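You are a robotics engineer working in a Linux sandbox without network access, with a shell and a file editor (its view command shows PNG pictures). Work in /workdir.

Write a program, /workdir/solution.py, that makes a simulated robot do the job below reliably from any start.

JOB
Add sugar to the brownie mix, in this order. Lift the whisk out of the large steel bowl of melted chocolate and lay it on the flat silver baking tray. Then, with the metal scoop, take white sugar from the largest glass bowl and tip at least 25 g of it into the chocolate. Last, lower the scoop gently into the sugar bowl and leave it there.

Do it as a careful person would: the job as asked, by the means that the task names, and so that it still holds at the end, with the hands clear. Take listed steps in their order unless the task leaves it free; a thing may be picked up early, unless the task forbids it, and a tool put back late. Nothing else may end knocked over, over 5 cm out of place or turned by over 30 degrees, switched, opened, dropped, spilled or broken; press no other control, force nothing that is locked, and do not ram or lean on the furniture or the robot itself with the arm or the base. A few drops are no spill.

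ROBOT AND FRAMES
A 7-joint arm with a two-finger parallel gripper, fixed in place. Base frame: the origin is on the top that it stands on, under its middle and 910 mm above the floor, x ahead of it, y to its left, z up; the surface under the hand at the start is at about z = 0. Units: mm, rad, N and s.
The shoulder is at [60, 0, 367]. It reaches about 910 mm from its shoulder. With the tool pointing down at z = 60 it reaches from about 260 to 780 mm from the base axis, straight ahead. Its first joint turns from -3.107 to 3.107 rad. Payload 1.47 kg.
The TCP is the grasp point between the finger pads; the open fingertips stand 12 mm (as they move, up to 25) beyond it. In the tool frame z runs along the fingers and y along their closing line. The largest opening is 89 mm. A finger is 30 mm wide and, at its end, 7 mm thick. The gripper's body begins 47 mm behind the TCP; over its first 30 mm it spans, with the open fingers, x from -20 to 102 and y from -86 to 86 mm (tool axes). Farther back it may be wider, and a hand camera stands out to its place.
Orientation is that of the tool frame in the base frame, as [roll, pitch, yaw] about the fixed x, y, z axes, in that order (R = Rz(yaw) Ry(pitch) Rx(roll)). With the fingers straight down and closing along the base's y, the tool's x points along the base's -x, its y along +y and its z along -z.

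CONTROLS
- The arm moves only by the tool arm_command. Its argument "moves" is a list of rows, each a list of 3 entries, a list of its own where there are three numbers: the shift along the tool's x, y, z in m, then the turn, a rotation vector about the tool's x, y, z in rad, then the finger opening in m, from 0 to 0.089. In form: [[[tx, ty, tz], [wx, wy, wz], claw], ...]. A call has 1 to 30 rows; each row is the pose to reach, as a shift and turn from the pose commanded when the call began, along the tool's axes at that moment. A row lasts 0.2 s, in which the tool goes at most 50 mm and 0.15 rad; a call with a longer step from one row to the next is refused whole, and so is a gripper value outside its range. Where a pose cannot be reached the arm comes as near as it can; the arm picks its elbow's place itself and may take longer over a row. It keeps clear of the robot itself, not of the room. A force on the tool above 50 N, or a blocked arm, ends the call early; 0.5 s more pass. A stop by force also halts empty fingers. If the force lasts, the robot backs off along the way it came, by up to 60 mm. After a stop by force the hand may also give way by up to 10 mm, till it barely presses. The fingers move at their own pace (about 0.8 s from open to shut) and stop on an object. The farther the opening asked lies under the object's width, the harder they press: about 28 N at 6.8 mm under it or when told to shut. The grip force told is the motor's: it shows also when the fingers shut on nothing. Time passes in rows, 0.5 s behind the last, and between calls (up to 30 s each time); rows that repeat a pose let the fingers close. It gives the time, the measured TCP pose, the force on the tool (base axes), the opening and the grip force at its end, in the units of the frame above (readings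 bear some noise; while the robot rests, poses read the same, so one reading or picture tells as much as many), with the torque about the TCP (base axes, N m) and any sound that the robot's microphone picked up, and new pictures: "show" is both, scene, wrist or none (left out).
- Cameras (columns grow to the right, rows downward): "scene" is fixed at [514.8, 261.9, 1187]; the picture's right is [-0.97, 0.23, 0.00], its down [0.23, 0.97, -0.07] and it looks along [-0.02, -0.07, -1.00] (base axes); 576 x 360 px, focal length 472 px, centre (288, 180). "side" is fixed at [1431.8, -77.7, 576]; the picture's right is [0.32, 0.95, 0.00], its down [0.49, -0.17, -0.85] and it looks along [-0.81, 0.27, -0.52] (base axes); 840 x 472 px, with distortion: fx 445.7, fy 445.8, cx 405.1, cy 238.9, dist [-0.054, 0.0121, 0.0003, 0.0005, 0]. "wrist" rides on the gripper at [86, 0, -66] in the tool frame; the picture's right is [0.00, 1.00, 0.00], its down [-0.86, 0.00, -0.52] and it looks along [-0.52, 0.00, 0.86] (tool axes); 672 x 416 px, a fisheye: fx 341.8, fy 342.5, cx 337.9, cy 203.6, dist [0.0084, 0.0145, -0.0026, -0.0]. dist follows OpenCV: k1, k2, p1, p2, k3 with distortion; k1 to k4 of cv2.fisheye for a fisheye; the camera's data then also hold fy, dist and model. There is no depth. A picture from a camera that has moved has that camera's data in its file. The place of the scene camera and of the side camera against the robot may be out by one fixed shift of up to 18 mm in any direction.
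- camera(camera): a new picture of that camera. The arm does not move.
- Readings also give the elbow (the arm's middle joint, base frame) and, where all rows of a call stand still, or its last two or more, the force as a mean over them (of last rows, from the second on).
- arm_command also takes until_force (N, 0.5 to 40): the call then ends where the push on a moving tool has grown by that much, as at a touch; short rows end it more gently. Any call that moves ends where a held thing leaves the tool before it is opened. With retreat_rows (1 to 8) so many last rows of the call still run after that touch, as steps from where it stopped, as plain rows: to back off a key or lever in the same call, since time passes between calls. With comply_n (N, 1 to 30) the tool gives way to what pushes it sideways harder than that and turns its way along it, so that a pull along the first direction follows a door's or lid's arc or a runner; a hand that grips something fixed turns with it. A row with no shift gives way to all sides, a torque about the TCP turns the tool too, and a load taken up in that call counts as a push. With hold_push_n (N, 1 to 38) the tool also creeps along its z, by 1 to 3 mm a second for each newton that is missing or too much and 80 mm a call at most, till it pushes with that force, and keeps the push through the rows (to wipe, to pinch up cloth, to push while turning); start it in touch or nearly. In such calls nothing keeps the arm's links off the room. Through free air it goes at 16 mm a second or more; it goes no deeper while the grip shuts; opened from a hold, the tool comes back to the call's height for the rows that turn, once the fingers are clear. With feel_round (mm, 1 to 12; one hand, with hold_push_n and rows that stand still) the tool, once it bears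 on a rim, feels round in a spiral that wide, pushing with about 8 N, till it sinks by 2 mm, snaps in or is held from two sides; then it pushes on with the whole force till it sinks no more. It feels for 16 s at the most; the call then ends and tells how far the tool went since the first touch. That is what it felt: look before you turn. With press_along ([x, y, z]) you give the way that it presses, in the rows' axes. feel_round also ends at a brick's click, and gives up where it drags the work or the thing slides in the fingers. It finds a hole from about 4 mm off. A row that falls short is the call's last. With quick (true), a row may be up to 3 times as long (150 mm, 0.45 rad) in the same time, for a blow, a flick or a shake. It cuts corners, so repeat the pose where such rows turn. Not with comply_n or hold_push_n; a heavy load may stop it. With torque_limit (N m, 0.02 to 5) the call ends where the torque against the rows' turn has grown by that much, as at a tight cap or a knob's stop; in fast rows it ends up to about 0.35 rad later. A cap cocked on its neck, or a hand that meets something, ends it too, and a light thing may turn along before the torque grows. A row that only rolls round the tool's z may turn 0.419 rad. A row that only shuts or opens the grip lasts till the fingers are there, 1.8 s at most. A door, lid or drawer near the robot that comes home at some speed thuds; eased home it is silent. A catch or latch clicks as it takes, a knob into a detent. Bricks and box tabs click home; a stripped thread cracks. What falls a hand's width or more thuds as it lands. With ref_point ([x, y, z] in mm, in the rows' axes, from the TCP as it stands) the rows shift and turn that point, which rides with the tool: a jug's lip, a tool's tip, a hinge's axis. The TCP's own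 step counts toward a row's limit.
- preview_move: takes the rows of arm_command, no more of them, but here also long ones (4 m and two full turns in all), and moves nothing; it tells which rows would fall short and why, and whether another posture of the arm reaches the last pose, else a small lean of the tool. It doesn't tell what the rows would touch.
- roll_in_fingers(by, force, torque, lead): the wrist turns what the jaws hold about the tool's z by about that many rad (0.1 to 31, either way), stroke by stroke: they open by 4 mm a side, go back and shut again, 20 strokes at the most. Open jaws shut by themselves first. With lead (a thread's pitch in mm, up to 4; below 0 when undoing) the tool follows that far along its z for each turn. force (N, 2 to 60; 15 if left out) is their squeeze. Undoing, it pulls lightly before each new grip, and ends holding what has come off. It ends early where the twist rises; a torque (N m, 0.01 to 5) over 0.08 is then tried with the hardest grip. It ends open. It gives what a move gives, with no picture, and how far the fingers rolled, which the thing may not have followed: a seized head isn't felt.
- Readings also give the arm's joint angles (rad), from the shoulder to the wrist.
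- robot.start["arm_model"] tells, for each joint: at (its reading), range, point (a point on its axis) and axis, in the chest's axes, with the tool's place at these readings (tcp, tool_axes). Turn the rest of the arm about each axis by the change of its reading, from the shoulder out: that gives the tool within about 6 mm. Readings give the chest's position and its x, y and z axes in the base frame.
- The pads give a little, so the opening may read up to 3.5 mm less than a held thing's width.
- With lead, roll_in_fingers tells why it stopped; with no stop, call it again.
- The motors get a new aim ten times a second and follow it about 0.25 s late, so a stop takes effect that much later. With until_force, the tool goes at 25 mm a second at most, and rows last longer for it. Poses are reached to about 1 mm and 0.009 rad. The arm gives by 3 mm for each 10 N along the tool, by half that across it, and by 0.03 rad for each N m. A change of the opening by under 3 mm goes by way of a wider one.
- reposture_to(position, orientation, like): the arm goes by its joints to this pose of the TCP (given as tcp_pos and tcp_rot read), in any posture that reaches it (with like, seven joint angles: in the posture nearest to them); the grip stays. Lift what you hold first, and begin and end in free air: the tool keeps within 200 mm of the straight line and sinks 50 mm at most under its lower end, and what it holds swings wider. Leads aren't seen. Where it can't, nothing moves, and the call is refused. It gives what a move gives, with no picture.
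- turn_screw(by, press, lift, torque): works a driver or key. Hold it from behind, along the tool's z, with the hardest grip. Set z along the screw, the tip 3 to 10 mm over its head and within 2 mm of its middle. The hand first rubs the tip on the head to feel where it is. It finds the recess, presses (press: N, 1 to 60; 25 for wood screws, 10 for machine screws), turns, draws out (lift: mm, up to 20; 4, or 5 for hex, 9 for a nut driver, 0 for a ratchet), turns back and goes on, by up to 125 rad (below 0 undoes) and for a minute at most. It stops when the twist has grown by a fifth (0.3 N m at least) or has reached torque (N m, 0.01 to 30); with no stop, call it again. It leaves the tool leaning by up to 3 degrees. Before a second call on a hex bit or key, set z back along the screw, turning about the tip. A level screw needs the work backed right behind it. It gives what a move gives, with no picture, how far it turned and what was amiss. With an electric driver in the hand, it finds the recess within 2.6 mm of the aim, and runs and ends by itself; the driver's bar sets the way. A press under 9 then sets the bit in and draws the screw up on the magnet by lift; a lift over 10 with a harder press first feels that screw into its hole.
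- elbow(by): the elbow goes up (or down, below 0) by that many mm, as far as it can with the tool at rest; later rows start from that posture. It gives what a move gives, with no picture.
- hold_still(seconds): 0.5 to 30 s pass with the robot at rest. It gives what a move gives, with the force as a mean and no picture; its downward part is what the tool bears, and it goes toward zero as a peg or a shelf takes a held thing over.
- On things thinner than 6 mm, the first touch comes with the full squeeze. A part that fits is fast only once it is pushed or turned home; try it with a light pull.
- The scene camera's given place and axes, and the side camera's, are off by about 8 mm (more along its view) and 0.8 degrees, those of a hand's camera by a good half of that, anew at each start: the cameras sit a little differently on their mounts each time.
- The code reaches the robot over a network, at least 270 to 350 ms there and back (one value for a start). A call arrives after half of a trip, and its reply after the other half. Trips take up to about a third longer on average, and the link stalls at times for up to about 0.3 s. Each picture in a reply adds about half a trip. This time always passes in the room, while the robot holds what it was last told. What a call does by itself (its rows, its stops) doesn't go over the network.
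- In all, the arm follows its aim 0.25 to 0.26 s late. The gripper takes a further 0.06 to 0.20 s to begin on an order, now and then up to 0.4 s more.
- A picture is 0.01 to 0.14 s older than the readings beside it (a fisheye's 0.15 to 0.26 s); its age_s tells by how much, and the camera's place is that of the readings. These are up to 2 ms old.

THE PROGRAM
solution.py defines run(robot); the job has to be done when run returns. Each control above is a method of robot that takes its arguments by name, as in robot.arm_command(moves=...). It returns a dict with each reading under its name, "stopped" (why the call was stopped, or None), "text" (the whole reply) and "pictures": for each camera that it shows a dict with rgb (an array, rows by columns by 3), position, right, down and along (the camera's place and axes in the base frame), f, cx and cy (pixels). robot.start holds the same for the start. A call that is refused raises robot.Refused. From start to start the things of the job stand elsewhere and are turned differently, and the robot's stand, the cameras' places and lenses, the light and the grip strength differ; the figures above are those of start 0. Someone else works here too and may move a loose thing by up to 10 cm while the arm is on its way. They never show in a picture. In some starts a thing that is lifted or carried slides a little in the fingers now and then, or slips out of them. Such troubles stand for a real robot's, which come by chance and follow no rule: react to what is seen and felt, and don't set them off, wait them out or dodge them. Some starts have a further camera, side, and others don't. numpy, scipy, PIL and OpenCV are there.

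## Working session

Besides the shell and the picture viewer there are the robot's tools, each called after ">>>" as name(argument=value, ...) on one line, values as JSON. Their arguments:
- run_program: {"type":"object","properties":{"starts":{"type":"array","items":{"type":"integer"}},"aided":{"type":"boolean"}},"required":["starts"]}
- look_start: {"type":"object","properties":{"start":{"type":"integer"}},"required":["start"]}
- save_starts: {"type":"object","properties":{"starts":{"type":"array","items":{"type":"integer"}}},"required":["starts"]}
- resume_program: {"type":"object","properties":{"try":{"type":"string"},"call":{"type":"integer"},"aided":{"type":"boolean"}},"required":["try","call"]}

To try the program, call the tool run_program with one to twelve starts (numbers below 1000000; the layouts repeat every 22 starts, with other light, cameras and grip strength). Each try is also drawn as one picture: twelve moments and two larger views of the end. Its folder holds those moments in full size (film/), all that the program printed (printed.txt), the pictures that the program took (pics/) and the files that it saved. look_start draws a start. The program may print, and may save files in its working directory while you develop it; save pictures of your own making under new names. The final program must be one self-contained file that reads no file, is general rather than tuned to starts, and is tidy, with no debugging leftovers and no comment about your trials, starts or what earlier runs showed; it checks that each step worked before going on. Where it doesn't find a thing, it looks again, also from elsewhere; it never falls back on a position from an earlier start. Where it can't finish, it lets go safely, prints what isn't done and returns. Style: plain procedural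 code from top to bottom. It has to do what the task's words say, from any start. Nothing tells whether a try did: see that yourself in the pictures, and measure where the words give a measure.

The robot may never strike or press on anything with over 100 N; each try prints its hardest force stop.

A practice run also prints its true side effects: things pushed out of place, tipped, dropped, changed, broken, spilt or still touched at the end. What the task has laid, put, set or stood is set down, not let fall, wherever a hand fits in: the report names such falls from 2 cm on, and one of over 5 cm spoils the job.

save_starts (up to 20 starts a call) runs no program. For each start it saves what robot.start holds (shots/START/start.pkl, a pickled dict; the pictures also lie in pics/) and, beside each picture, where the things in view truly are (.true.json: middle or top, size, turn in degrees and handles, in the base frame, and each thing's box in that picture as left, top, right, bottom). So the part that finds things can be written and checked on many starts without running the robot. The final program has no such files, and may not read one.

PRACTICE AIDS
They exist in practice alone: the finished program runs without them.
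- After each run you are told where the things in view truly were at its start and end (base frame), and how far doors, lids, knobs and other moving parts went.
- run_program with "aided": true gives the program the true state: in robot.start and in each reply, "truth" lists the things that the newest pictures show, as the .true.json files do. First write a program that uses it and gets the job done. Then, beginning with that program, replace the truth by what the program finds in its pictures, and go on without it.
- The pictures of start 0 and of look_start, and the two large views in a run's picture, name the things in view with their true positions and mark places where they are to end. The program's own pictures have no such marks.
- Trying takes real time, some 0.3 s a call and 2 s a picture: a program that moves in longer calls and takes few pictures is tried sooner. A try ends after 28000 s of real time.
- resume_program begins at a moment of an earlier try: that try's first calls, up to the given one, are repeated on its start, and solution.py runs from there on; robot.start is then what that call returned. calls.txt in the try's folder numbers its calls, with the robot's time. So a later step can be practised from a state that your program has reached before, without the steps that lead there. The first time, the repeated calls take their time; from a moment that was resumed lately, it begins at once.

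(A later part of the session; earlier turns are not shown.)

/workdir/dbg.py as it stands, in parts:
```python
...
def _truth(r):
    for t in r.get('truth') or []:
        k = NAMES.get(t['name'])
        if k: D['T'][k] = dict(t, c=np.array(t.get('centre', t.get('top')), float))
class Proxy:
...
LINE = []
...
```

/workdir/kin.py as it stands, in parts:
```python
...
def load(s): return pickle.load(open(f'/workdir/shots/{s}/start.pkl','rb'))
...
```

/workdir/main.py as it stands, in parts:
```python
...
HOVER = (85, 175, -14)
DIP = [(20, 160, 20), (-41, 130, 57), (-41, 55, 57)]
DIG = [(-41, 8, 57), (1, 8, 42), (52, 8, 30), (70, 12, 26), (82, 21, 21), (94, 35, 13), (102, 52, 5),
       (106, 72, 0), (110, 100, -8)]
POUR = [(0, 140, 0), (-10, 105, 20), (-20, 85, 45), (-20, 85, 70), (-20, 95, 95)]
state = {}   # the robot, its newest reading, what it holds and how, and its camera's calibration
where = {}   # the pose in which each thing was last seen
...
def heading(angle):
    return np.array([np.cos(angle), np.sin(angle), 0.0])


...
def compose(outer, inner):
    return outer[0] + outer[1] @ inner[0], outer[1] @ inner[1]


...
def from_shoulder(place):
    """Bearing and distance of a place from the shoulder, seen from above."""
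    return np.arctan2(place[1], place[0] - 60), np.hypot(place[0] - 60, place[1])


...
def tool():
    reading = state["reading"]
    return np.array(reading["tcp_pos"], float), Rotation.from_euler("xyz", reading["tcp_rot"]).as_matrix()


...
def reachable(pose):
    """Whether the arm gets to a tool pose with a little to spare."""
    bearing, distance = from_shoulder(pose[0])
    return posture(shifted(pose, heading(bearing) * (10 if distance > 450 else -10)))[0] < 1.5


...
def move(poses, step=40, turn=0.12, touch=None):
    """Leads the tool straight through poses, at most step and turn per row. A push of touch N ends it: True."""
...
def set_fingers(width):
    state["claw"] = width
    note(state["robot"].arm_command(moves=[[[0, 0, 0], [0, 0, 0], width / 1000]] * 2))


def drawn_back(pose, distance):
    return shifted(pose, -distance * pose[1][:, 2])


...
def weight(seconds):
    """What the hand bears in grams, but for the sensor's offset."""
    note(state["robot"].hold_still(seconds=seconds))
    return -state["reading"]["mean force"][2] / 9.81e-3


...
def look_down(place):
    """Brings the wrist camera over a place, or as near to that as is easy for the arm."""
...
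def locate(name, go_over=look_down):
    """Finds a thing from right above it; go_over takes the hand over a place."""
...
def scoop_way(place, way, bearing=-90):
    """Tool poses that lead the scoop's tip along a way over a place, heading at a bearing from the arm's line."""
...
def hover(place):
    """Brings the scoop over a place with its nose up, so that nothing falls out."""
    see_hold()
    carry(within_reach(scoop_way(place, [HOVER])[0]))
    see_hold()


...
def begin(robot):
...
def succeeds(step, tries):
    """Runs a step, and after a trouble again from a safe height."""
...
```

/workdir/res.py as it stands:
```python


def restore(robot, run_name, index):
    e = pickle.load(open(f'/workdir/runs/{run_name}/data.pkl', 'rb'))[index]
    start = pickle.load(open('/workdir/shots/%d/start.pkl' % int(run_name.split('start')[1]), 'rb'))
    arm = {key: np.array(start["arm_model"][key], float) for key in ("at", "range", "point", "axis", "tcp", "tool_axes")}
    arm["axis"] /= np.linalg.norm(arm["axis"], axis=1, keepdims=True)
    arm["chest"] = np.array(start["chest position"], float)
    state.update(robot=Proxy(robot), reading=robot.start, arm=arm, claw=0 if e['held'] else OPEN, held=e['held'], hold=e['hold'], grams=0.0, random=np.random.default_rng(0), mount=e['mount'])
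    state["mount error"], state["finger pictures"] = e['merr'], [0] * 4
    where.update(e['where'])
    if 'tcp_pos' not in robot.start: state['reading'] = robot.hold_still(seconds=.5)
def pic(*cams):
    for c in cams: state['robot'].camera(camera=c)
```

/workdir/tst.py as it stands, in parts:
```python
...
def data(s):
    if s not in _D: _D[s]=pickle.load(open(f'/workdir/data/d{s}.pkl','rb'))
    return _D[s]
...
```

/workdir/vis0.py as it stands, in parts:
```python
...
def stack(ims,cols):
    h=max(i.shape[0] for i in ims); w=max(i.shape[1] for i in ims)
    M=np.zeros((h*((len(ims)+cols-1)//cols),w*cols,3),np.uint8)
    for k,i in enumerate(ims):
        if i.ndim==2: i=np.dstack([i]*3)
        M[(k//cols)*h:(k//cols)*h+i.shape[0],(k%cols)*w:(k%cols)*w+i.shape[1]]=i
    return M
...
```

>>> resume_program(try="015_start0", call=62, aided=true)

```text
start 0: the program ran to its end; ended at 166 s after 9 calls; force stops 0; side effects: scoop is still touched; picture: runs/020_start0/film.png
truly, at the start (base frame, mm): steel balloon whisk middle [733.0, 229.0, 90.0], turned 140.0 degrees; baking sheet top [886.0, -20.0, 4.0], turned 0.0 degrees; flour scoop middle [381.0, -51.0, 21.0], turned 174.0 degrees; large glass bowl of sugar middle [278.0, 157.0, 53.0], turned 95.0 degrees; large steel mixing bowl middle [682.0, 283.0, 53.0], turned 0.0 degrees; sugar bowl top [278.0, 157.0, 5.0], turned 95.0 degrees
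truly, at the end (base frame, mm): steel balloon whisk middle [886.0, -30.0, 28.0], turned 24.0 degrees; baking sheet top [886.0, -20.0, 4.0], turned 0.0 degrees; flour scoop middle [233.0, 226.0, 144.0], turned 126.0 degrees; large glass bowl of sugar middle [278.0, 157.0, 53.0], turned 95.0 degrees; large steel mixing bowl middle [682.0, 283.0, 53.0], turned 0.0 degrees; glass bowl of flour middle [216.0, 570.0, 43.0], turned 0.0 degrees; kitchen scale middle [-150.0, 230.0, 9.0], turned 0.0 degrees; mixer bowl middle [-102.0, 485.0, 116.0], turned 0.0 degrees; stand mixer beater middle [-120.0, 485.0, 131.0], turned to 0.0 degrees (shut 0.0, open 180.0); small glass bowl of cocoa middle [411.0, 585.0, 28.0], turned 0.0 degrees
truly, parts that move: stand mixer beater turns from 0 (shut) to 180 (open) degrees: 0 at the start, 0 to 0 on the way, 0 at the end
```

```bash
cd /workdir; python - <<'E'
import cv2,numpy as np,glob,pickle
from vis0 import stack
D=pickle.load(open('runs/015_start0/data.pkl','rb'))
up=lambda im,f: cv2.resize(im,None,fx=f,fy=f,interpolation=cv2.INTER_CUBIC)
a=cv2.imread(sorted(glob.glob('runs/019_start0/film/*.png'))[-1]); print(a.shape)
ims=[up(D[1]['pic']['rgb'][:,100:560,::-1],1.7),up(D[29]['pic']['rgb'][:,100:560,::-1],1.7),up(a[190:370,160:360],3.9),up(D[25]['pic']['rgb'][80:340,200:490,::-1],2.7)]
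cv2.imwrite('/tmp/b.png',stack(ims,2))
E
```

```text
(400, 640, 3)
```

View /tmp/b.png

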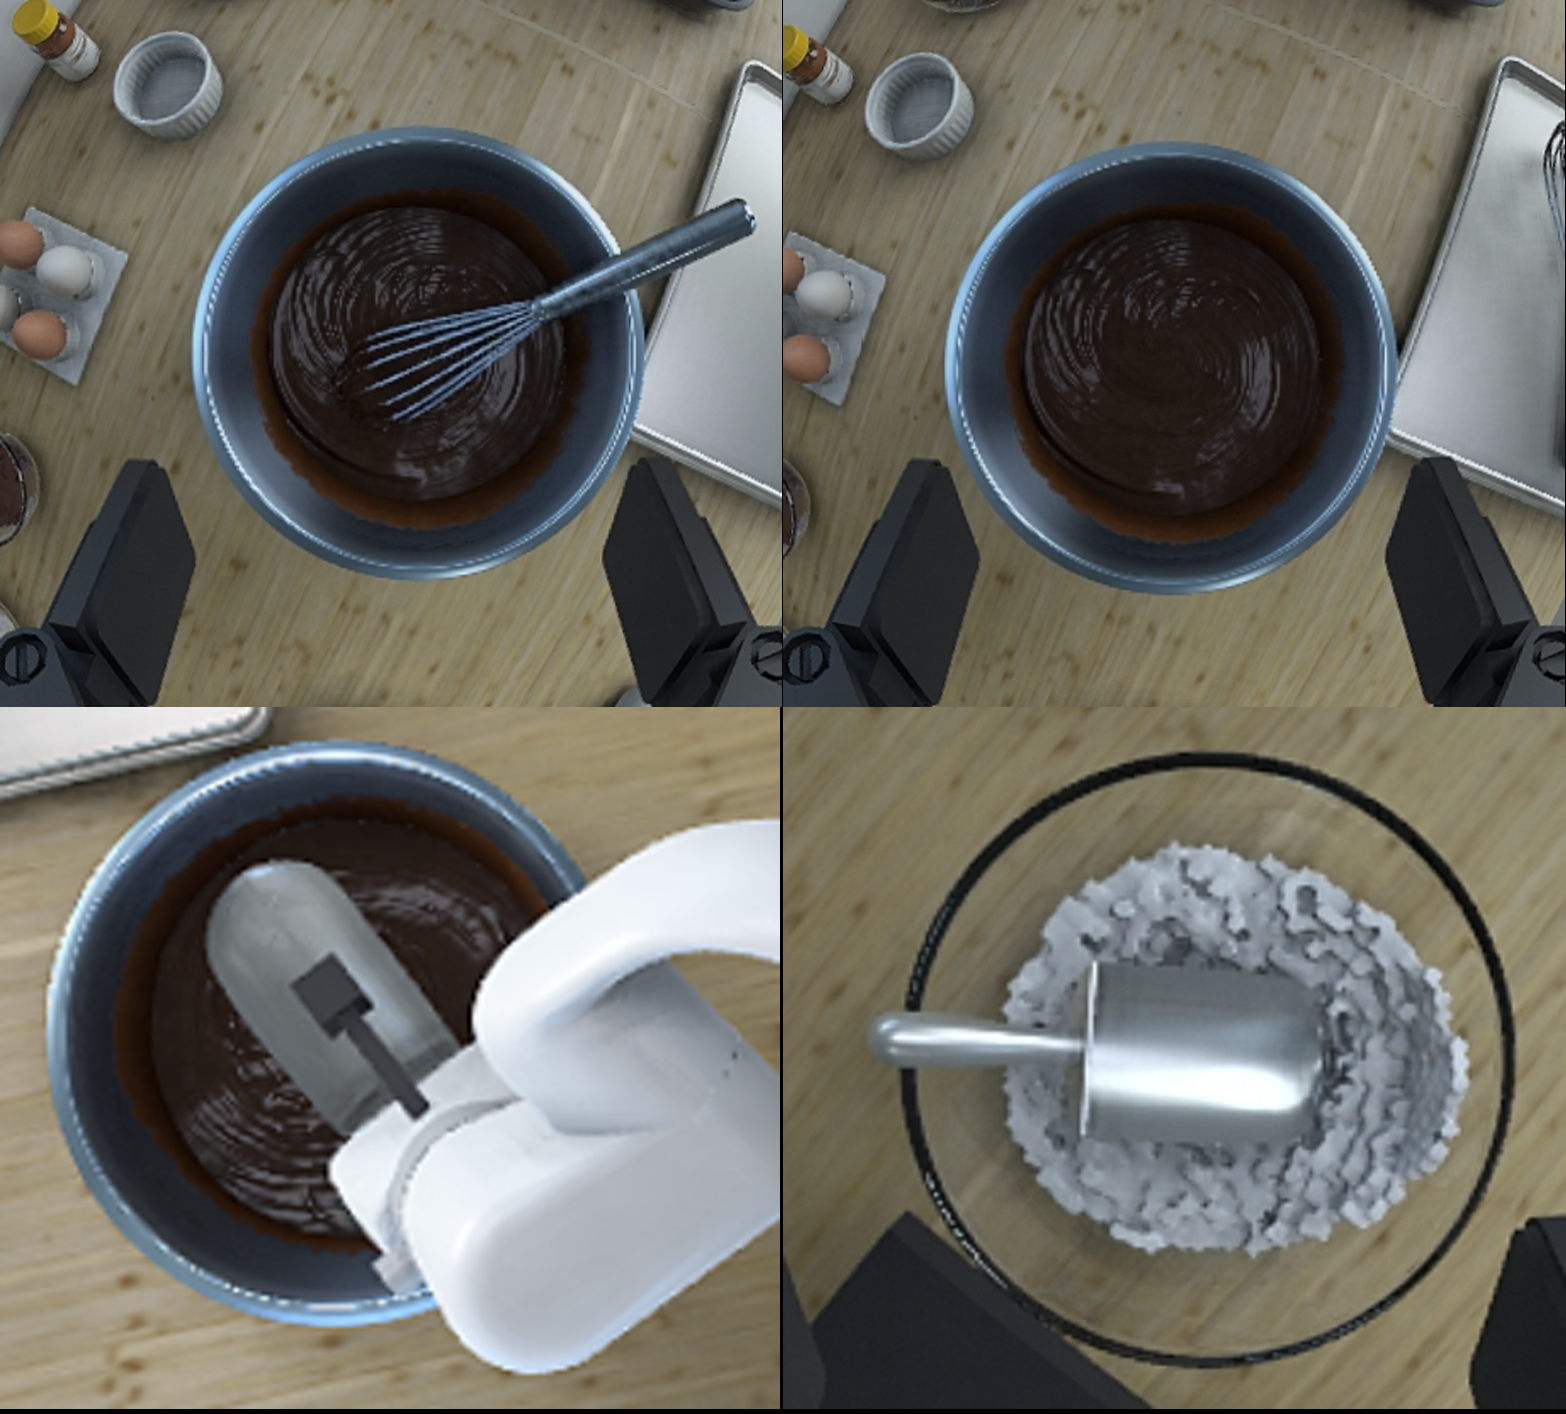

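```bash
cd /workdir; python - <<'E'
import cv2,numpy as np,glob,pickle
from vis0 import stack
F=sorted(glob.glob('runs/015_start0/film/*.png')); a=cv2.imread(F[0]).astype(float); b=cv2.imread(F[-1]).astype(float)
d=np.clip(128+3*(b-a),0,255).astype(np.uint8)
D=pickle.load(open('runs/020_start0/data.pkl','rb'))
up=lambda im,f: cv2.resize(im,None,fx=f,fy=f,interpolation=cv2.INTER_CUBIC)
s0=cv2.imread('start0/pics/000_side.png')
cv2.imwrite('/tmp/b.png',stack([up(d,1.5),up(D[3]['pic']['rgb'][60:330,230:660,::-1],2.2)],2))
E
grep -o "side effects[^;]*;[^;]*;" -r runs/*/printed.txt | head
```

```text
(no output)
```

View /tmp/b.png

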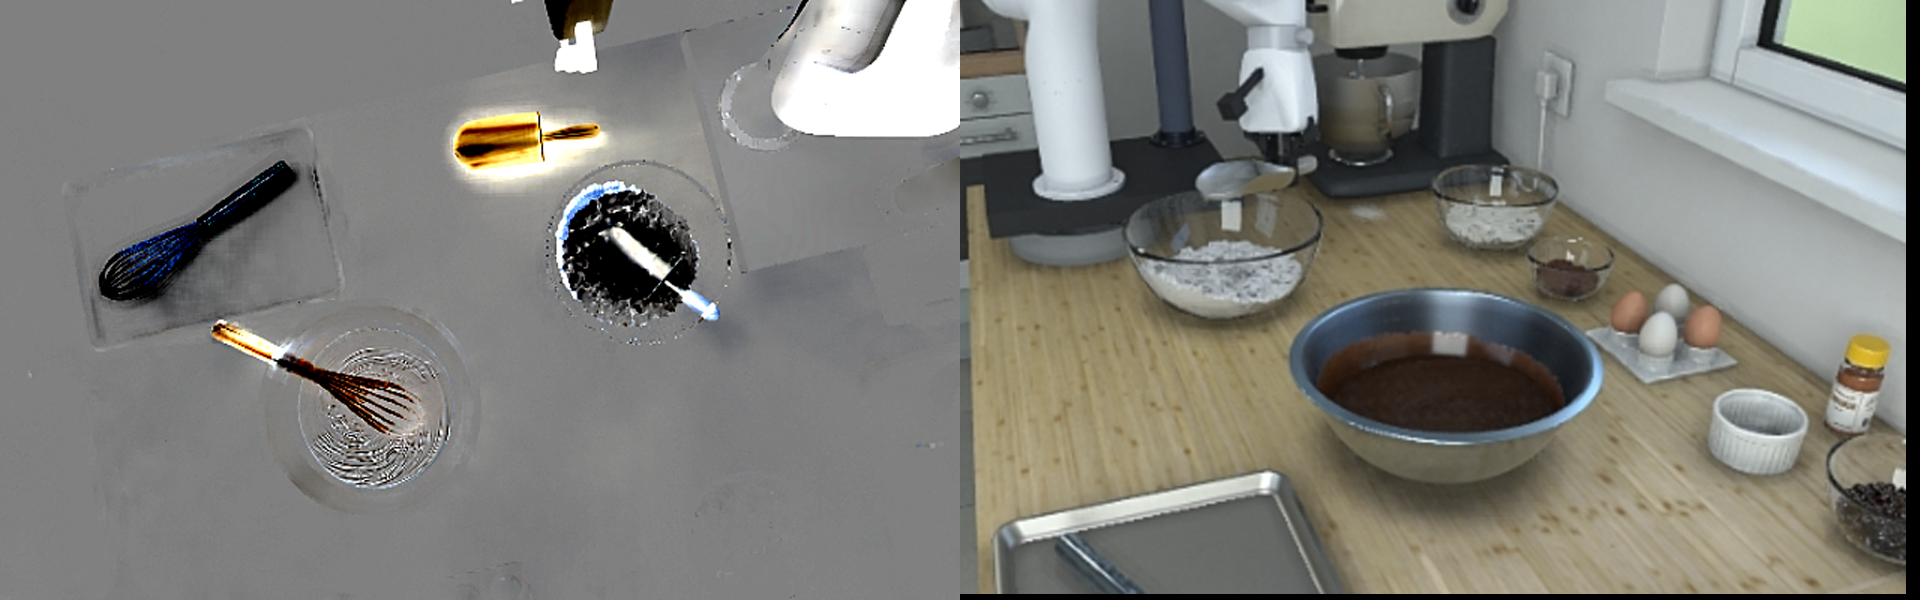

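```bash
cd /workdir; cat > x2.py <<'E'
VERBOSE = False
_flush = lambda tag: LINE.clear()
def start_no(robot):
    return min(range(22), key=lambda s: np.linalg.norm(np.array(pickle.load(open(f'/workdir/shots/{s}/start.pkl','rb'))['tcp_pos']) - robot.start['tcp_pos']))
def dig():
    locate("sugar bowl", hover)
    place = where["sugar bowl"][0]
    move(scoop_way(place, DIP), step=22)
    move(scoop_way(place, DIG), step=5, turn=0.04, touch=20)
    move(scoop_way(place, [HOVER]), step=8, turn=0.05)
def dump():
    place = where["sugar bowl"][0]
    way = scoop_way(place, [HOVER,(30,150,-10),(0,115,20),(-10,80,45),(-10,70,70),(0,75,92)])
    move(way, step=12, turn=.06); weight(1); move(way[-2::-1], step=20, turn=.1)
def tip(W, step, turn):
    bowl = where["steel bowl"][0]
    hover(bowl)
    for nearer, bearing in product((20, 45, 60), (-90, -110, -130)):
        place = bowl - nearer * heading(from_shoulder(bowl)[0])
        top, way = scoop_way(place, [HOVER]), scoop_way(place, W, bearing)
        if all(reachable(pose) for pose in top + way): break
    move(top + way[:2], step=12, turn=.06)
    move(way[2:], step=step, turn=turn); weight(1)
    move(way[-2::-1] + top, step=20, turn=0.1)
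    return nearer, bearing
def run(robot):
    _truth(robot.start); v = start_no(robot) % 6
    begin(Proxy(robot))
    succeeds(move_whisk, 4); succeeds(take_scoop, 4)
    for k in range(3):
        dig()
        if v == 0: r = tip(POUR, 12, .06)
        if v == 1: r = dump()
        if v == 2: hover(where["steel bowl"][0]); hover(where["sugar bowl"][0]); r = dump()
        if v == 3: r = tip([(0,140,0),(0,95,18),(-15,60,35),(-30,57,70),(-40,62,95)], 6, .025)
        if v == 4: r = tip([(0,140,0),(45,105,20),(20,75,40),(-20,70,60),(-45,75,95)], 6, .03)
        if v == 5: r = tip([(0,150,0),(-10,140,20),(-20,140,45),(-20,140,70),(-20,140,95)], 20, .12)
    print('variant', v, r)
    try: leave_scoop_once()
    finally: pickle.dump(D['data'], open('data.pkl', 'wb'))
def leave_scoop_once():
    locate("sugar bowl", hover)
    above, low, down = scoop_way(where["sugar bowl"][0], [(65, 130, 10), (65, 70, 20), (65, 10, 20)])
    move([above, low], step=15, turn=0.08)
    move([down], step=3, touch=2)
    state["held"], p = None, compose(tool(), state["hold"]); where['scoop'] = p
    set_fingers(38); pic('wrist'); move([drawn_back(tool(), 60)], step=15); pic('wrist'); move([drawn_back(tool(), 90)]); pic('wrist')
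    look_down(where["sugar bowl"][0]); pic('wrist')
E
cat main.py dbg.py res.py x2.py > solution.py; python -c "
import pickle
print([pickle.load(open(f'shots/{s}/start.pkl','rb'))['tcp_pos'] for s in (0,1,22,23)])"
```

```text
[[368.2, -56.7, 425.5], [371.9, 383.2, 400.3], [365.4, 63.6, 408.3], [454.3, -89.2, 386.0]]
```

>>> run_program(starts=[0,1,2,3,4,5,6,7,8,9,10,11], aided=true)

```text
start 0: the program crashed; ended at 129 s after 59 calls; force stops 0; side effects: spilled 60 ml or g; scoop is still touched; something was spilt; picture: runs/021_start0/film.png
truly, at the start (base frame, mm): steel balloon whisk middle [733.0, 229.0, 90.0], turned 140.0 degrees; baking sheet top [886.0, -20.0, 4.0], turned 0.0 degrees; flour scoop middle [381.0, -51.0, 21.0], turned 174.0 degrees; large glass bowl of sugar middle [278.0, 157.0, 53.0], turned 95.0 degrees; large steel mixing bowl middle [682.0, 283.0, 53.0], turned 0.0 degrees; sugar bowl top [278.0, 157.0, 5.0], turned 95.0 degrees
truly, at the end (base frame, mm): steel balloon whisk middle [891.0, -29.0, 28.0], turned 24.0 degrees; baking sheet top [886.0, -20.0, 4.0], turned 0.0 degrees; flour scoop middle [268.0, 177.0, 142.0], turned 126.0 degrees; large glass bowl of sugar middle [278.0, 157.0, 53.0], turned 95.0 degrees; large steel mixing bowl middle [682.0, 283.0, 53.0], turned 0.0 degrees; glass bowl of flour middle [216.0, 570.0, 43.0], turned 0.0 degrees; kitchen scale middle [-150.0, 230.0, 9.0], turned 0.0 degrees; small glass bowl of cocoa middle [411.0, 585.0, 28.0], turned 0.0 degrees
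truly, parts that move: stand mixer beater turns from 0 (shut) to 180 (open) degrees: 0 at the start, 0 to 0 on the way, 0 at the end
Traceback (most recent call last):
  File "solution.py", line 953, in run
    dig()
    ~~~^^
  File "solution.py", line 932, in dig
    move(scoop_way(place, [HOVER]), step=8, turn=0.05)
    ~~~~^^^^^^^^^^^^^^^^^^^^^^^^^^^^^^^^^^^^^^^^^^^^^^
  File "solution.py", line 440, in move
    raise RuntimeError(f"the arm fell short ({state['reading']['stopped'] or 'out of reach'})")
RuntimeError: the arm fell short (out of reach)

start 1: the program ran to its end; ended at 292 s after 126 calls; force stops 0; side effects: none; picture: runs/021_start1/film.png
truly, at the start (base frame, mm): steel balloon whisk middle [650.0, 279.0, 90.0], turned 140.0 degrees; baking sheet top [804.0, 30.0, 4.0], turned 0.0 degrees; flour scoop middle [471.0, -27.0, 21.0], turned 37.0 degrees; large glass bowl of sugar middle [271.0, 246.0, 53.0], turned -89.0 degrees; large steel mixing bowl middle [599.0, 333.0, 53.0], turned 0.0 degrees; sugar bowl top [271.0, 246.0, 5.0], turned -89.0 degrees
truly, at the end (base frame, mm): steel balloon whisk middle [809.0, 29.0, 29.0], turned 26.0 degrees; baking sheet top [804.0, 30.0, 4.0], turned 0.0 degrees; flour scoop middle [243.0, 267.0, 80.0], turned 141.0 degrees; large glass bowl of sugar middle [271.0, 246.0, 53.0], turned -89.0 degrees; large steel mixing bowl middle [599.0, 333.0, 53.0], turned 0.0 degrees; sugar bowl top [271.0, 246.0, 5.0], turned -89.0 degrees
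truly, parts that move: right bench cupboard door turns from 0 (shut) to 108 (open) degrees: 0 at the start, 0 to 0 on the way, 0 at the end; stand mixer beater turns from 0 (shut) to 180 (open) degrees: 0 at the start, 0 to 0 on the way, 0 at the end; top left bench unit drawer slides from 0 (shut) to 475 (open) mm: 0 at the start, 0 to 0 on the way, 0 at the end; stand mixer head turns from 0 (shut) to 50 (open) degrees: -0 at the start, -0 to -0 on the way, -0 at the end; second left bench unit drawer slides from 0 (shut) to 475 (open) mm: 0 at the start, 0 to 0 on the way, 0 at the end
Trouble: the scoop is no longer where it was
variant 1 None

start 2: the program ran to its end; ended at 284 s after 120 calls; force stops 0; side effects: none; picture: runs/021_start2/film.png
truly, at the start (base frame, mm): steel balloon whisk middle [643.0, 279.0, 90.0], turned 140.0 degrees; baking sheet top [797.0, 30.0, 4.0], turned 0.0 degrees; flour scoop middle [432.0, -20.0, 21.0], turned 5.0 degrees; large glass bowl of sugar middle [297.0, 230.0, 53.0], turned 0.0 degrees; large steel mixing bowl middle [592.0, 333.0, 53.0], turned 0.0 degrees; sugar bowl top [297.0, 230.0, 5.0], turned 0.0 degrees
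truly, at the end (base frame, mm): steel balloon whisk middle [792.0, 32.0, 29.0], turned 26.0 degrees; baking sheet top [797.0, 30.0, 4.0], turned 0.0 degrees; flour scoop middle [275.0, 259.0, 80.0], turned 133.0 degrees; large glass bowl of sugar middle [297.0, 230.0, 53.0], turned 0.0 degrees; large steel mixing bowl middle [592.0, 333.0, 53.0], turned 0.0 degrees; sugar bowl top [297.0, 230.0, 5.0], turned 0.0 degrees
truly, parts that move: left bench cupboard door turns from 0 (shut) to 108 (open) degrees: 0 at the start, 0 to 0 on the way, 0 at the end; top left bench unit drawer slides from 0 (shut) to 475 (open) mm: 0 at the start, 0 to 0 on the way, 0 at the end
variant 2 None

start 3: the program crashed; ended at 209 s after 87 calls; force stops 0; side effects: spilled 53 ml or g; scoop is still touched; something was spilt; picture: runs/021_start3/film.png
truly, at the start (base frame, mm): steel balloon whisk middle [702.0, 279.0, 90.0], turned 140.0 degrees; baking sheet top [855.0, 30.0, 4.0], turned 0.0 degrees; flour scoop middle [396.0, 7.0, 21.0], turned 159.0 degrees; large glass bowl of sugar middle [355.0, 230.0, 53.0], turned 0.0 degrees; large steel mixing bowl middle [651.0, 333.0, 53.0], turned 0.0 degrees; sugar bowl top [355.0, 230.0, 5.0], turned 0.0 degrees
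truly, at the end (base frame, mm): steel balloon whisk middle [856.0, 19.0, 28.0], turned 23.0 degrees; baking sheet top [855.0, 30.0, 4.0], turned 0.0 degrees; flour scoop middle [602.0, 345.0, 163.0], turned 120.0 degrees; large glass bowl of sugar middle [355.0, 230.0, 53.0], turned 0.0 degrees; large steel mixing bowl middle [651.0, 333.0, 53.0], turned 0.0 degrees; sugar bowl top [355.0, 230.0, 5.0], turned 0.0 degrees; egg middle [610.0, 631.0, 39.0], turned -1.0 degrees; egg middle [670.0, 631.0, 39.0], turned 1.0 degrees; white egg tray middle [640.0, 660.0, 11.0], turned 0.0 degrees; egg middle [610.0, 690.0, 39.0], turned 0.0 degrees; ramekin middle [770.0, 625.0, 23.0], turned 0.0 degrees; egg middle [670.0, 691.0, 39.0], turned -1.0 degrees; small glass bowl of cocoa middle [380.0, 635.0, 28.0], turned 0.0 degrees; lid middle [770.0, 745.0, 95.0], turned 8.0 degrees; spice jar middle [770.0, 745.0, 50.0], turned 8.0 degrees
truly, parts that move: right bench cupboard door turns from 0 (shut) to 108 (open) degrees: 0 at the start, 0 to 0 on the way, 0 at the end; top left bench unit drawer slides from 0 (shut) to 475 (open) mm: 0 at the start, 0 to 0 on the way, 0 at the end; second left bench unit drawer slides from 0 (shut) to 475 (open) mm: 0 at the start, 0 to 0 on the way, 0 at the end; stand mixer beater turns from 0 (shut) to 180 (open) degrees: 0 at the start, 0 to 0 on the way, 0 at the end
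Traceback (most recent call last):
  File "solution.py", line 957, in run
    if v == 3: r = tip([(0,140,0),(0,95,18),(-15,60,35),(-30,57,70),(-40,62,95)], 6, .025)
                   ~~~^^^^^^^^^^^^^^^^^^^^^^^^^^^^^^^^^^^^^^^^^^^^^^^^^^^^^^^^^^^^^^^^^^^^
  File "solution.py", line 939, in tip
    hover(bowl)
    ~~~~~^^^^^^
  File "solution.py", line 723, in hover
    carry(within_reach(scoop_way(place, [HOVER])[0]))
    ~~~~~^^^^^^^^^^^^^^^^^^^^^^^^^^^^^^^^^^^^^^^^^^^^
  File "solution.py", line 484, in carry
    move([within_reach(halfway), pose], step=22, turn=0.09)
    ~~~~^^^^^^^^^^^^^^^^^^^^^^^^^^^^^^^^^^^^^^^^^^^^^^^^^^^
  File "solution.py", line 440, in move
    raise RuntimeError(f"the arm fell short ({state['reading']['stopped'] or 'out of reach'})")
RuntimeError: the arm fell short (out of reach)

start 4: the program ran to its end; ended at 286 s after 114 calls; force stops 0; side effects: spilled 22 ml or g; something was spilt; picture: runs/021_start4/film.png
truly, at the start (base frame, mm): steel balloon whisk middle [696.0, 251.0, 90.0], turned 140.0 degrees; baking sheet top [850.0, 2.0, 4.0], turned 0.0 degrees; flour scoop middle [428.0, -21.0, 21.0], turned 0.0 degrees; large glass bowl of sugar middle [288.0, 235.0, 53.0], turned 84.0 degrees; large steel mixing bowl middle [645.0, 305.0, 53.0], turned 0.0 degrees; sugar bowl top [288.0, 235.0, 5.0], turned 84.0 degrees
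truly, at the end (base frame, mm): steel balloon whisk middle [859.0, -23.0, 29.0], turned 21.0 degrees; baking sheet top [850.0, 2.0, 4.0], turned 0.0 degrees; flour scoop middle [266.0, 261.0, 77.0], turned 136.0 degrees; large glass bowl of sugar middle [288.0, 235.0, 53.0], turned 84.0 degrees; large steel mixing bowl middle [646.0, 305.0, 53.0], turned -1.0 degrees; sugar bowl top [288.0, 235.0, 5.0], turned 84.0 degrees
truly, parts that move: stand mixer beater turns from 0 (shut) to 180 (open) degrees: 0 at the start, 0 to 0 on the way, 0 at the end
variant 4 (20, -90)

start 5: the program crashed; ended at 227 s after 93 calls; force stops 0; side effects: spilled 39 ml or g; scoop is still touched; something was spilt; picture: runs/021_start5/film.png
truly, at the start (base frame, mm): steel balloon whisk middle [696.0, 230.0, 90.0], turned 140.0 degrees; baking sheet top [850.0, -19.0, 4.0], turned 0.0 degrees; flour scoop middle [400.0, -2.0, 21.0], turned -1.0 degrees; large glass bowl of sugar middle [284.0, 262.0, 53.0], turned 65.0 degrees; large steel mixing bowl middle [645.0, 284.0, 53.0], turned 0.0 degrees; sugar bowl top [284.0, 262.0, 5.0], turned 65.0 degrees
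truly, at the end (base frame, mm): steel balloon whisk middle [845.0, -21.0, 29.0], turned 27.0 degrees; baking sheet top [850.0, -19.0, 4.0], turned 0.0 degrees; flour scoop middle [524.0, 295.0, 159.0], turned 123.0 degrees; large glass bowl of sugar middle [284.0, 262.0, 53.0], turned 65.0 degrees; large steel mixing bowl middle [645.0, 284.0, 53.0], turned 0.0 degrees; sugar bowl top [284.0, 262.0, 5.0], turned 65.0 degrees; small glass bowl of cocoa middle [375.0, 586.0, 28.0], turned 0.0 degrees; egg middle [560.0, 631.0, 39.0], turned -1.0 degrees; egg middle [620.0, 631.0, 39.0], turned 1.0 degrees; white egg tray middle [590.0, 660.0, 11.0], turned 0.0 degrees; egg middle [560.0, 690.0, 39.0], turned 0.0 degrees; ramekin middle [765.0, 576.0, 23.0], turned 0.0 degrees; egg middle [620.0, 691.0, 39.0], turned -1.0 degrees; glass bowl of flour middle [180.0, 571.0, 43.0], turned 0.0 degrees
truly, parts that move: right bench cupboard door turns from 0 (shut) to 108 (open) degrees: 0 at the start, 0 to 0 on the way, 0 at the end; left bench cupboard door turns from 0 (shut) to 108 (open) degrees: 0 at the start, 0 to 0 on the way, 0 at the end; top left bench unit drawer slides from 0 (shut) to 475 (open) mm: 0 at the start, 0 to 0 on the way, 0 at the end; stand mixer beater turns from 0 (shut) to 180 (open) degrees: 0 at the start, 0 to 0 on the way, 0 at the end; stand mixer head turns from 0 (shut) to 50 (open) degrees: -0 at the start, -0 to -0 on the way, -0 at the end; kitchen scale tare button slides from 0 (shut) to 2 (open) mm: -0 at the start, -0 to -0 on the way, -0 at the end
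Traceback (most recent call last):
  File "solution.py", line 959, in run
    if v == 5: r = tip([(0,150,0),(-10,140,20),(-20,140,45),(-20,140,70),(-20,140,95)], 20, .12)
                   ~~~^^^^^^^^^^^^^^^^^^^^^^^^^^^^^^^^^^^^^^^^^^^^^^^^^^^^^^^^^^^^^^^^^^^^^^^^^^
  File "solution.py", line 939, in tip
    hover(bowl)
    ~~~~~^^^^^^
  File "solution.py", line 723, in hover
    carry(within_reach(scoop_way(place, [HOVER])[0]))
    ~~~~~^^^^^^^^^^^^^^^^^^^^^^^^^^^^^^^^^^^^^^^^^^^^
  File "solution.py", line 484, in carry
    move([within_reach(halfway), pose], step=22, turn=0.09)
    ~~~~^^^^^^^^^^^^^^^^^^^^^^^^^^^^^^^^^^^^^^^^^^^^^^^^^^^
  File "solution.py", line 440, in move
    raise RuntimeError(f"the arm fell short ({state['reading']['stopped'] or 'out of reach'})")
RuntimeError: the arm fell short (out of reach)

start 6: the program crashed; ended at 205 s after 89 calls; force stops 0; side effects: spilled 14 ml or g; scoop is still touched; something was spilt; picture: runs/021_start6/film.png
truly, at the start (base frame, mm): steel balloon whisk middle [696.0, 302.0, 90.0], turned 140.0 degrees; baking sheet top [850.0, 53.0, 4.0], turned 0.0 degrees; flour scoop middle [449.0, 62.0, 21.0], turned 27.0 degrees; large glass bowl of sugar middle [292.0, 325.0, 53.0], turned 8.0 degrees; large steel mixing bowl middle [645.0, 356.0, 53.0], turned 0.0 degrees; sugar bowl top [292.0, 325.0, 5.0], turned 8.0 degrees
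truly, at the end (base frame, mm): steel balloon whisk middle [856.0, 43.0, 28.0], turned 23.0 degrees; baking sheet top [850.0, 53.0, 4.0], turned 0.0 degrees; flour scoop middle [294.0, 325.0, 100.0], turned 144.0 degrees; large glass bowl of sugar middle [292.0, 325.0, 53.0], turned 8.0 degrees; large steel mixing bowl middle [645.0, 356.0, 53.0], turned 0.0 degrees; glass bowl of flour middle [180.0, 643.0, 43.0], turned 0.0 degrees; small glass bowl of cocoa middle [375.0, 658.0, 28.0], turned 0.0 degrees; kitchen scale tare button middle [-95.0, 194.0, 19.0], slid to -0.0 (shut 0.0, open 2.0); top left bench unit drawer middle [35.0, 117.0, -131.0], slid to 0.0 (shut 0.0, open 475.0); mixer bowl middle [-102.0, 535.0, 116.0], turned 0.0 degrees; egg middle [560.0, 631.0, 39.0], turned -1.0 degrees; stand mixer beater middle [-120.0, 535.0, 131.0], turned to 0.0 degrees (shut 0.0, open 180.0); kitchen scale middle [-150.0, 280.0, 9.0], turned 0.0 degrees
truly, parts that move: right bench cupboard door turns from 0 (shut) to 108 (open) degrees: 0 at the start, 0 to 0 on the way, 0 at the end; top left bench unit drawer slides from 0 (shut) to 475 (open) mm: 0 at the start, 0 to 0 on the way, 0 at the end; stand mixer beater turns from 0 (shut) to 180 (open) degrees: 0 at the start, 0 to 0 on the way, 0 at the end; stand mixer head turns from 0 (shut) to 50 (open) degrees: -0 at the start, -0 to -0 on the way, -0 at the end; kitchen scale tare button slides from 0 (shut) to 2 (open) mm: -0 at the start, -0 to -0 on the way, -0 at the end
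Trouble: the scoop is no longer where it was
Traceback (most recent call last):
  File "solution.py", line 953, in run
    dig()
    ~~~^^
  File "solution.py", line 932, in dig
    move(scoop_way(place, [HOVER]), step=8, turn=0.05)
    ~~~~^^^^^^^^^^^^^^^^^^^^^^^^^^^^^^^^^^^^^^^^^^^^^^
  File "solution.py", line 440, in move
    raise RuntimeError(f"the arm fell short ({state['reading']['stopped'] or 'out of reach'})")
RuntimeError: the arm fell short (out of reach)

start 7: the program ran to its end; ended at 247 s after 102 calls; force stops 0; side effects: none; picture: runs/021_start7/film.png
truly, at the start (base frame, mm): steel balloon whisk middle [721.0, 279.0, 90.0], turned 140.0 degrees; baking sheet top [874.0, 30.0, 4.0], turned 0.0 degrees; flour scoop middle [500.0, -50.0, 21.0], turned 179.0 degrees; large glass bowl of sugar middle [353.0, 220.0, 53.0], turned 176.0 degrees; large steel mixing bowl middle [670.0, 333.0, 53.0], turned 0.0 degrees; sugar bowl top [353.0, 220.0, 5.0], turned 176.0 degrees
truly, at the end (base frame, mm): steel balloon whisk middle [866.0, 29.0, 29.0], turned 26.0 degrees; baking sheet top [874.0, 30.0, 4.0], turned 0.0 degrees; flour scoop middle [333.0, 247.0, 80.0], turned 127.0 degrees; large glass bowl of sugar middle [353.0, 220.0, 53.0], turned 176.0 degrees; large steel mixing bowl middle [670.0, 333.0, 53.0], turned 0.0 degrees; sugar bowl top [353.0, 220.0, 5.0], turned 176.0 degrees
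truly, parts that move: right bench cupboard door turns from 0 (shut) to 108 (open) degrees: 0 at the start, 0 to 0 on the way, 0 at the end; top left bench unit drawer slides from 0 (shut) to 475 (open) mm: 0 at the start, 0 to 0 on the way, 0 at the end; left bench cupboard door turns from 0 (shut) to 108 (open) degrees: 0 at the start, 0 to 0 on the way, 0 at the end; stand mixer beater turns from 0 (shut) to 180 (open) degrees: 0 at the start, 0 to 0 on the way, 0 at the end
variant 1 None

start 8: the program ran to its end; ended at 283 s after 120 calls; force stops 0; side effects: none; picture: runs/021_start8/film.png
truly, at the start (base frame, mm): steel balloon whisk middle [734.0, 229.0, 90.0], turned 140.0 degrees; baking sheet top [888.0, -20.0, 4.0], turned 0.0 degrees; flour scoop middle [435.0, -99.0, 21.0], turned -158.0 degrees; large glass bowl of sugar middle [320.0, 206.0, 53.0], turned 21.0 degrees; large steel mixing bowl middle [683.0, 283.0, 53.0], turned 0.0 degrees; sugar bowl top [320.0, 206.0, 5.0], turned 21.0 degrees
truly, at the end (base frame, mm): steel balloon whisk middle [891.0, -33.0, 28.0], turned 23.0 degrees; baking sheet top [888.0, -20.0, 4.0], turned 0.0 degrees; flour scoop middle [295.0, 236.0, 80.0], turned 129.0 degrees; large glass bowl of sugar middle [320.0, 206.0, 53.0], turned 21.0 degrees; large steel mixing bowl middle [683.0, 283.0, 53.0], turned 0.0 degrees; sugar bowl top [320.0, 206.0, 5.0], turned 21.0 degrees
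truly, parts that move: right bench cupboard door turns from 0 (shut) to 108 (open) degrees: 0 at the start, 0 to 0 on the way, 0 at the end; top left bench unit drawer slides from 0 (shut) to 475 (open) mm: 0 at the start, 0 to 0 on the way, 0 at the end; left bench cupboard door turns from 0 (shut) to 108 (open) degrees: 0 at the start, 0 to 0 on the way, 0 at the end
variant 2 None

start 9: the program crashed; ended at 221 s after 119 calls; force stops 0; side effects: scoop was dropped, not set down; picture: runs/021_start9/film.png
truly, at the start (base frame, mm): steel balloon whisk middle [718.0, 229.0, 90.0], turned 140.0 degrees; baking sheet top [871.0, -20.0, 4.0], turned 0.0 degrees; flour scoop middle [415.0, -20.0, 21.0], turned -11.0 degrees; large glass bowl of sugar middle [301.0, 244.0, 53.0], turned 66.0 degrees; large steel mixing bowl middle [667.0, 283.0, 53.0], turned 0.0 degrees; sugar bowl top [301.0, 244.0, 5.0], turned 66.0 degrees; small glass bowl of cocoa middle [396.0, 585.0, 28.0], turned 0.0 degrees; egg middle [610.0, 581.0, 39.0], turned -1.0 degrees
truly, at the end (base frame, mm): steel balloon whisk middle [862.0, -21.0, 29.0], turned 26.0 degrees; baking sheet top [871.0, -20.0, 4.0], turned 0.0 degrees; flour scoop middle [362.0, -95.0, 15.0], turned 20.0 degrees; large glass bowl of sugar middle [301.0, 244.0, 53.0], turned 66.0 degrees; large steel mixing bowl middle [667.0, 283.0, 53.0], turned 0.0 degrees; sugar bowl top [301.0, 244.0, 5.0], turned 66.0 degrees
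truly, parts that move: right bench cupboard door turns from 0 (shut) to 108 (open) degrees: 0 at the start, 0 to 0 on the way, 0 at the end; top left bench unit drawer slides from 0 (shut) to 475 (open) mm: 0 at the start, 0 to 0 on the way, 0 at the end; second left bench unit drawer slides from 0 (shut) to 475 (open) mm: 0 at the start, 0 to 0 on the way, 0 at the end
Trouble: the scoop is no longer where it was
Trouble: it found no way there; nothing moved
Trouble: the sugar bowl is not to be seen
Trouble: the sugar bowl is not to be seen
Traceback (most recent call last):
  File "solution.py", line 953, in run
    dig()
    ~~~^^
  File "solution.py", line 928, in dig
    locate("sugar bowl", hover)
    ~~~~~~^^^^^^^^^^^^^^^^^^^^^
  File "solution.py", line 572, in locate
    go_over(place)
    ~~~~~~~^^^^^^^
  File "solution.py", line 723, in hover
    carry(within_reach(scoop_way(place, [HOVER])[0]))
    ~~~~~^^^^^^^^^^^^^^^^^^^^^^^^^^^^^^^^^^^^^^^^^^^^
  File "solution.py", line 484, in carry
    move([within_reach(halfway), pose], step=22, turn=0.09)
    ~~~~^^^^^^^^^^^^^^^^^^^^^^^^^^^^^^^^^^^^^^^^^^^^^^^^^^^
  File "solution.py", line 440, in move
    raise RuntimeError(f"the arm fell short ({state['reading']['stopped'] or 'out of reach'})")
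RuntimeError: the arm fell short (out of reach)

start 10: the program ran to its end; ended at 282 s after 114 calls; force stops 0; side effects: spilled 64 ml or g; something was spilt; picture: runs/021_start10/film.png
truly, at the start (base frame, mm): steel balloon whisk middle [696.0, 248.0, 90.0], turned 140.0 degrees; baking sheet top [850.0, -1.0, 4.0], turned 0.0 degrees; flour scoop middle [403.0, 70.0, 21.0], turned -177.0 degrees; large glass bowl of sugar middle [288.0, 269.0, 53.0], turned 90.0 degrees; large steel mixing bowl middle [645.0, 302.0, 53.0], turned 0.0 degrees; sugar bowl top [288.0, 269.0, 5.0], turned 90.0 degrees; glass bowl of flour middle [180.0, 589.0, 43.0], turned 0.0 degrees; stand mixer speed dial middle [-47.0, 690.0, 288.0], turned to 0.0 degrees (shut 0.0, open 120.0); stand mixer head middle [-120.0, 616.0, 286.0], turned to -0.0 degrees (shut 0.0, open 50.0); small glass bowl of cocoa middle [375.0, 604.0, 28.0], turned 0.0 degrees; stand mixer beater middle [-120.0, 535.0, 131.0], turned to 0.0 degrees (shut 0.0, open 180.0); mixer bowl middle [-102.0, 535.0, 116.0], turned 0.0 degrees; stand mixer plug middle [65.0, 788.0, 180.0], turned 0.0 degrees
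truly, at the end (base frame, mm): steel balloon whisk middle [856.0, -26.0, 29.0], turned 21.0 degrees; baking sheet top [850.0, -1.0, 4.0], turned 0.0 degrees; flour scoop middle [261.0, 295.0, 78.0], turned 139.0 degrees; large glass bowl of sugar middle [288.0, 269.0, 53.0], turned 90.0 degrees; large steel mixing bowl middle [645.0, 302.0, 53.0], turned 0.0 degrees; sugar bowl top [288.0, 269.0, 5.0], turned 90.0 degrees
truly, parts that move: stand mixer speed dial turns from 0 (shut) to 120 (open) degrees: 0 at the start, 0 to 0 on the way, 0 at the end; stand mixer head turns from 0 (shut) to 50 (open) degrees: -0 at the start, -0 to -0 on the way, -0 at the end; stand mixer beater turns from 0 (shut) to 180 (open) degrees: 0 at the start, 0 to 0 on the way, 0 at the end; right bench cupboard door turns from 0 (shut) to 108 (open) degrees: 0 at the start, 0 to 0 on the way, 0 at the end; top left bench unit drawer slides from 0 (shut) to 475 (open) mm: 0 at the start, 0 to 0 on the way, 0 at the end
variant 4 (20, -90)

start 11: the program ran to its end; ended at 277 s after 111 calls; force stops 0; side effects: spilled 4 ml or g; something was spilt; picture: runs/021_start11/film.png
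truly, at the start (base frame, mm): steel balloon whisk middle [746.0, 200.0, 90.0], turned 140.0 degrees; baking sheet top [900.0, -49.0, 4.0], turned 0.0 degrees; flour scoop middle [520.0, -92.0, 21.0], turned 8.0 degrees; large glass bowl of sugar middle [310.0, 184.0, 53.0], turned -55.0 degrees; large steel mixing bowl middle [695.0, 254.0, 53.0], turned 0.0 degrees; sugar bowl top [310.0, 184.0, 5.0], turned -55.0 degrees; small glass bowl of cocoa middle [425.0, 556.0, 28.0], turned 0.0 degrees; glass bowl of flour middle [230.0, 541.0, 43.0], turned 0.0 degrees
truly, at the end (base frame, mm): steel balloon whisk middle [893.0, -51.0, 29.0], turned 25.0 degrees; baking sheet top [900.0, -49.0, 4.0], turned 0.0 degrees; flour scoop middle [289.0, 214.0, 76.0], turned 126.0 degrees; large glass bowl of sugar middle [310.0, 184.0, 53.0], turned -55.0 degrees; large steel mixing bowl middle [695.0, 254.0, 53.0], turned 0.0 degrees; sugar bowl top [310.0, 184.0, 5.0], turned -55.0 degrees
truly, parts that move: right bench cupboard door turns from 0 (shut) to 108 (open) degrees: 0 at the start, 0 to 0 on the way, 0 at the end; left bench cupboard door turns from 0 (shut) to 108 (open) degrees: 0 at the start, 0 to 0 on the way, 0 at the end; stand mixer beater turns from 0 (shut) to 180 (open) degrees: 0 at the start, 0 to 0 on the way, 0 at the end; top left bench unit drawer slides from 0 (shut) to 475 (open) mm: 0 at the start, 0 to 0 on the way, 0 at the end; stand mixer head turns from 0 (shut) to 50 (open) degrees: -0 at the start, -0 to -0 on the way, -0 at the end; second left bench unit drawer slides from 0 (shut) to 475 (open) mm: 0 at the start, 0 to 0 on the way, 0 at the end
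variant 5 (20, -90)
```

```bash
cd /workdir; for s in 0 3 5 6; do tail -3 runs/021_start$s/calls.txt; ls runs/021_start$s; done; python - <<'E'
import cv2,numpy as np,glob
from vis0 import stack
ims=[]
for s in (4,10,11):
    F=sorted(glob.glob(f'runs/021_start{s}/film/*.png')); print([f.split('/')[-1] for f in F])
    ims+= [cv2.imread(F[k]) for k in (0,-1)]
cv2.imwrite('/tmp/b.png',stack(ims,2))
E
```

```text
57 122.6 s arm_command
58 126.7 s arm_command
59 128.7 s arm_command
calls.txt
film
film.png
pics
printed.txt
solution.py
85 204.0 s arm_command
86 204.3 s camera
87 209.3 s arm_command
calls.txt
film
film.png
pics
printed.txt
solution.py
91 222.3 s arm_command
92 222.6 s camera
93 226.6 s arm_command
calls.txt
film
film.png
pics
printed.txt
solution.py
87 199.3 s arm_command
88 203.5 s arm_command
89 204.5 s arm_command
calls.txt
film
film.png
pics
printed.txt
solution.py
['00_0s.png', '01_24s.png', '02_43s.png', '03_63s.png', '04_82s.png', '05_101s.png', '06_115s.png', '07_138s.png', '08_174s.png', '09_209s.png', '10_254s.png', '11_286s.png']
['00_0s.png', '01_22s.png', '02_41s.png', '03_61s.png', '04_80s.png', '05_101s.png', '06_117s.png', '07_145s.png', '08_174s.png', '09_210s.png', '10_250s.png', '11_282s.png']
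['00_0s.png', '01_24s.png', '02_44s.png', '03_58s.png', '04_76s.png', '05_97s.png', '06_118s.png', '07_142s.png', '08_175s.png', '09_200s.png', '10_242s.png', '11_277s.png']
```

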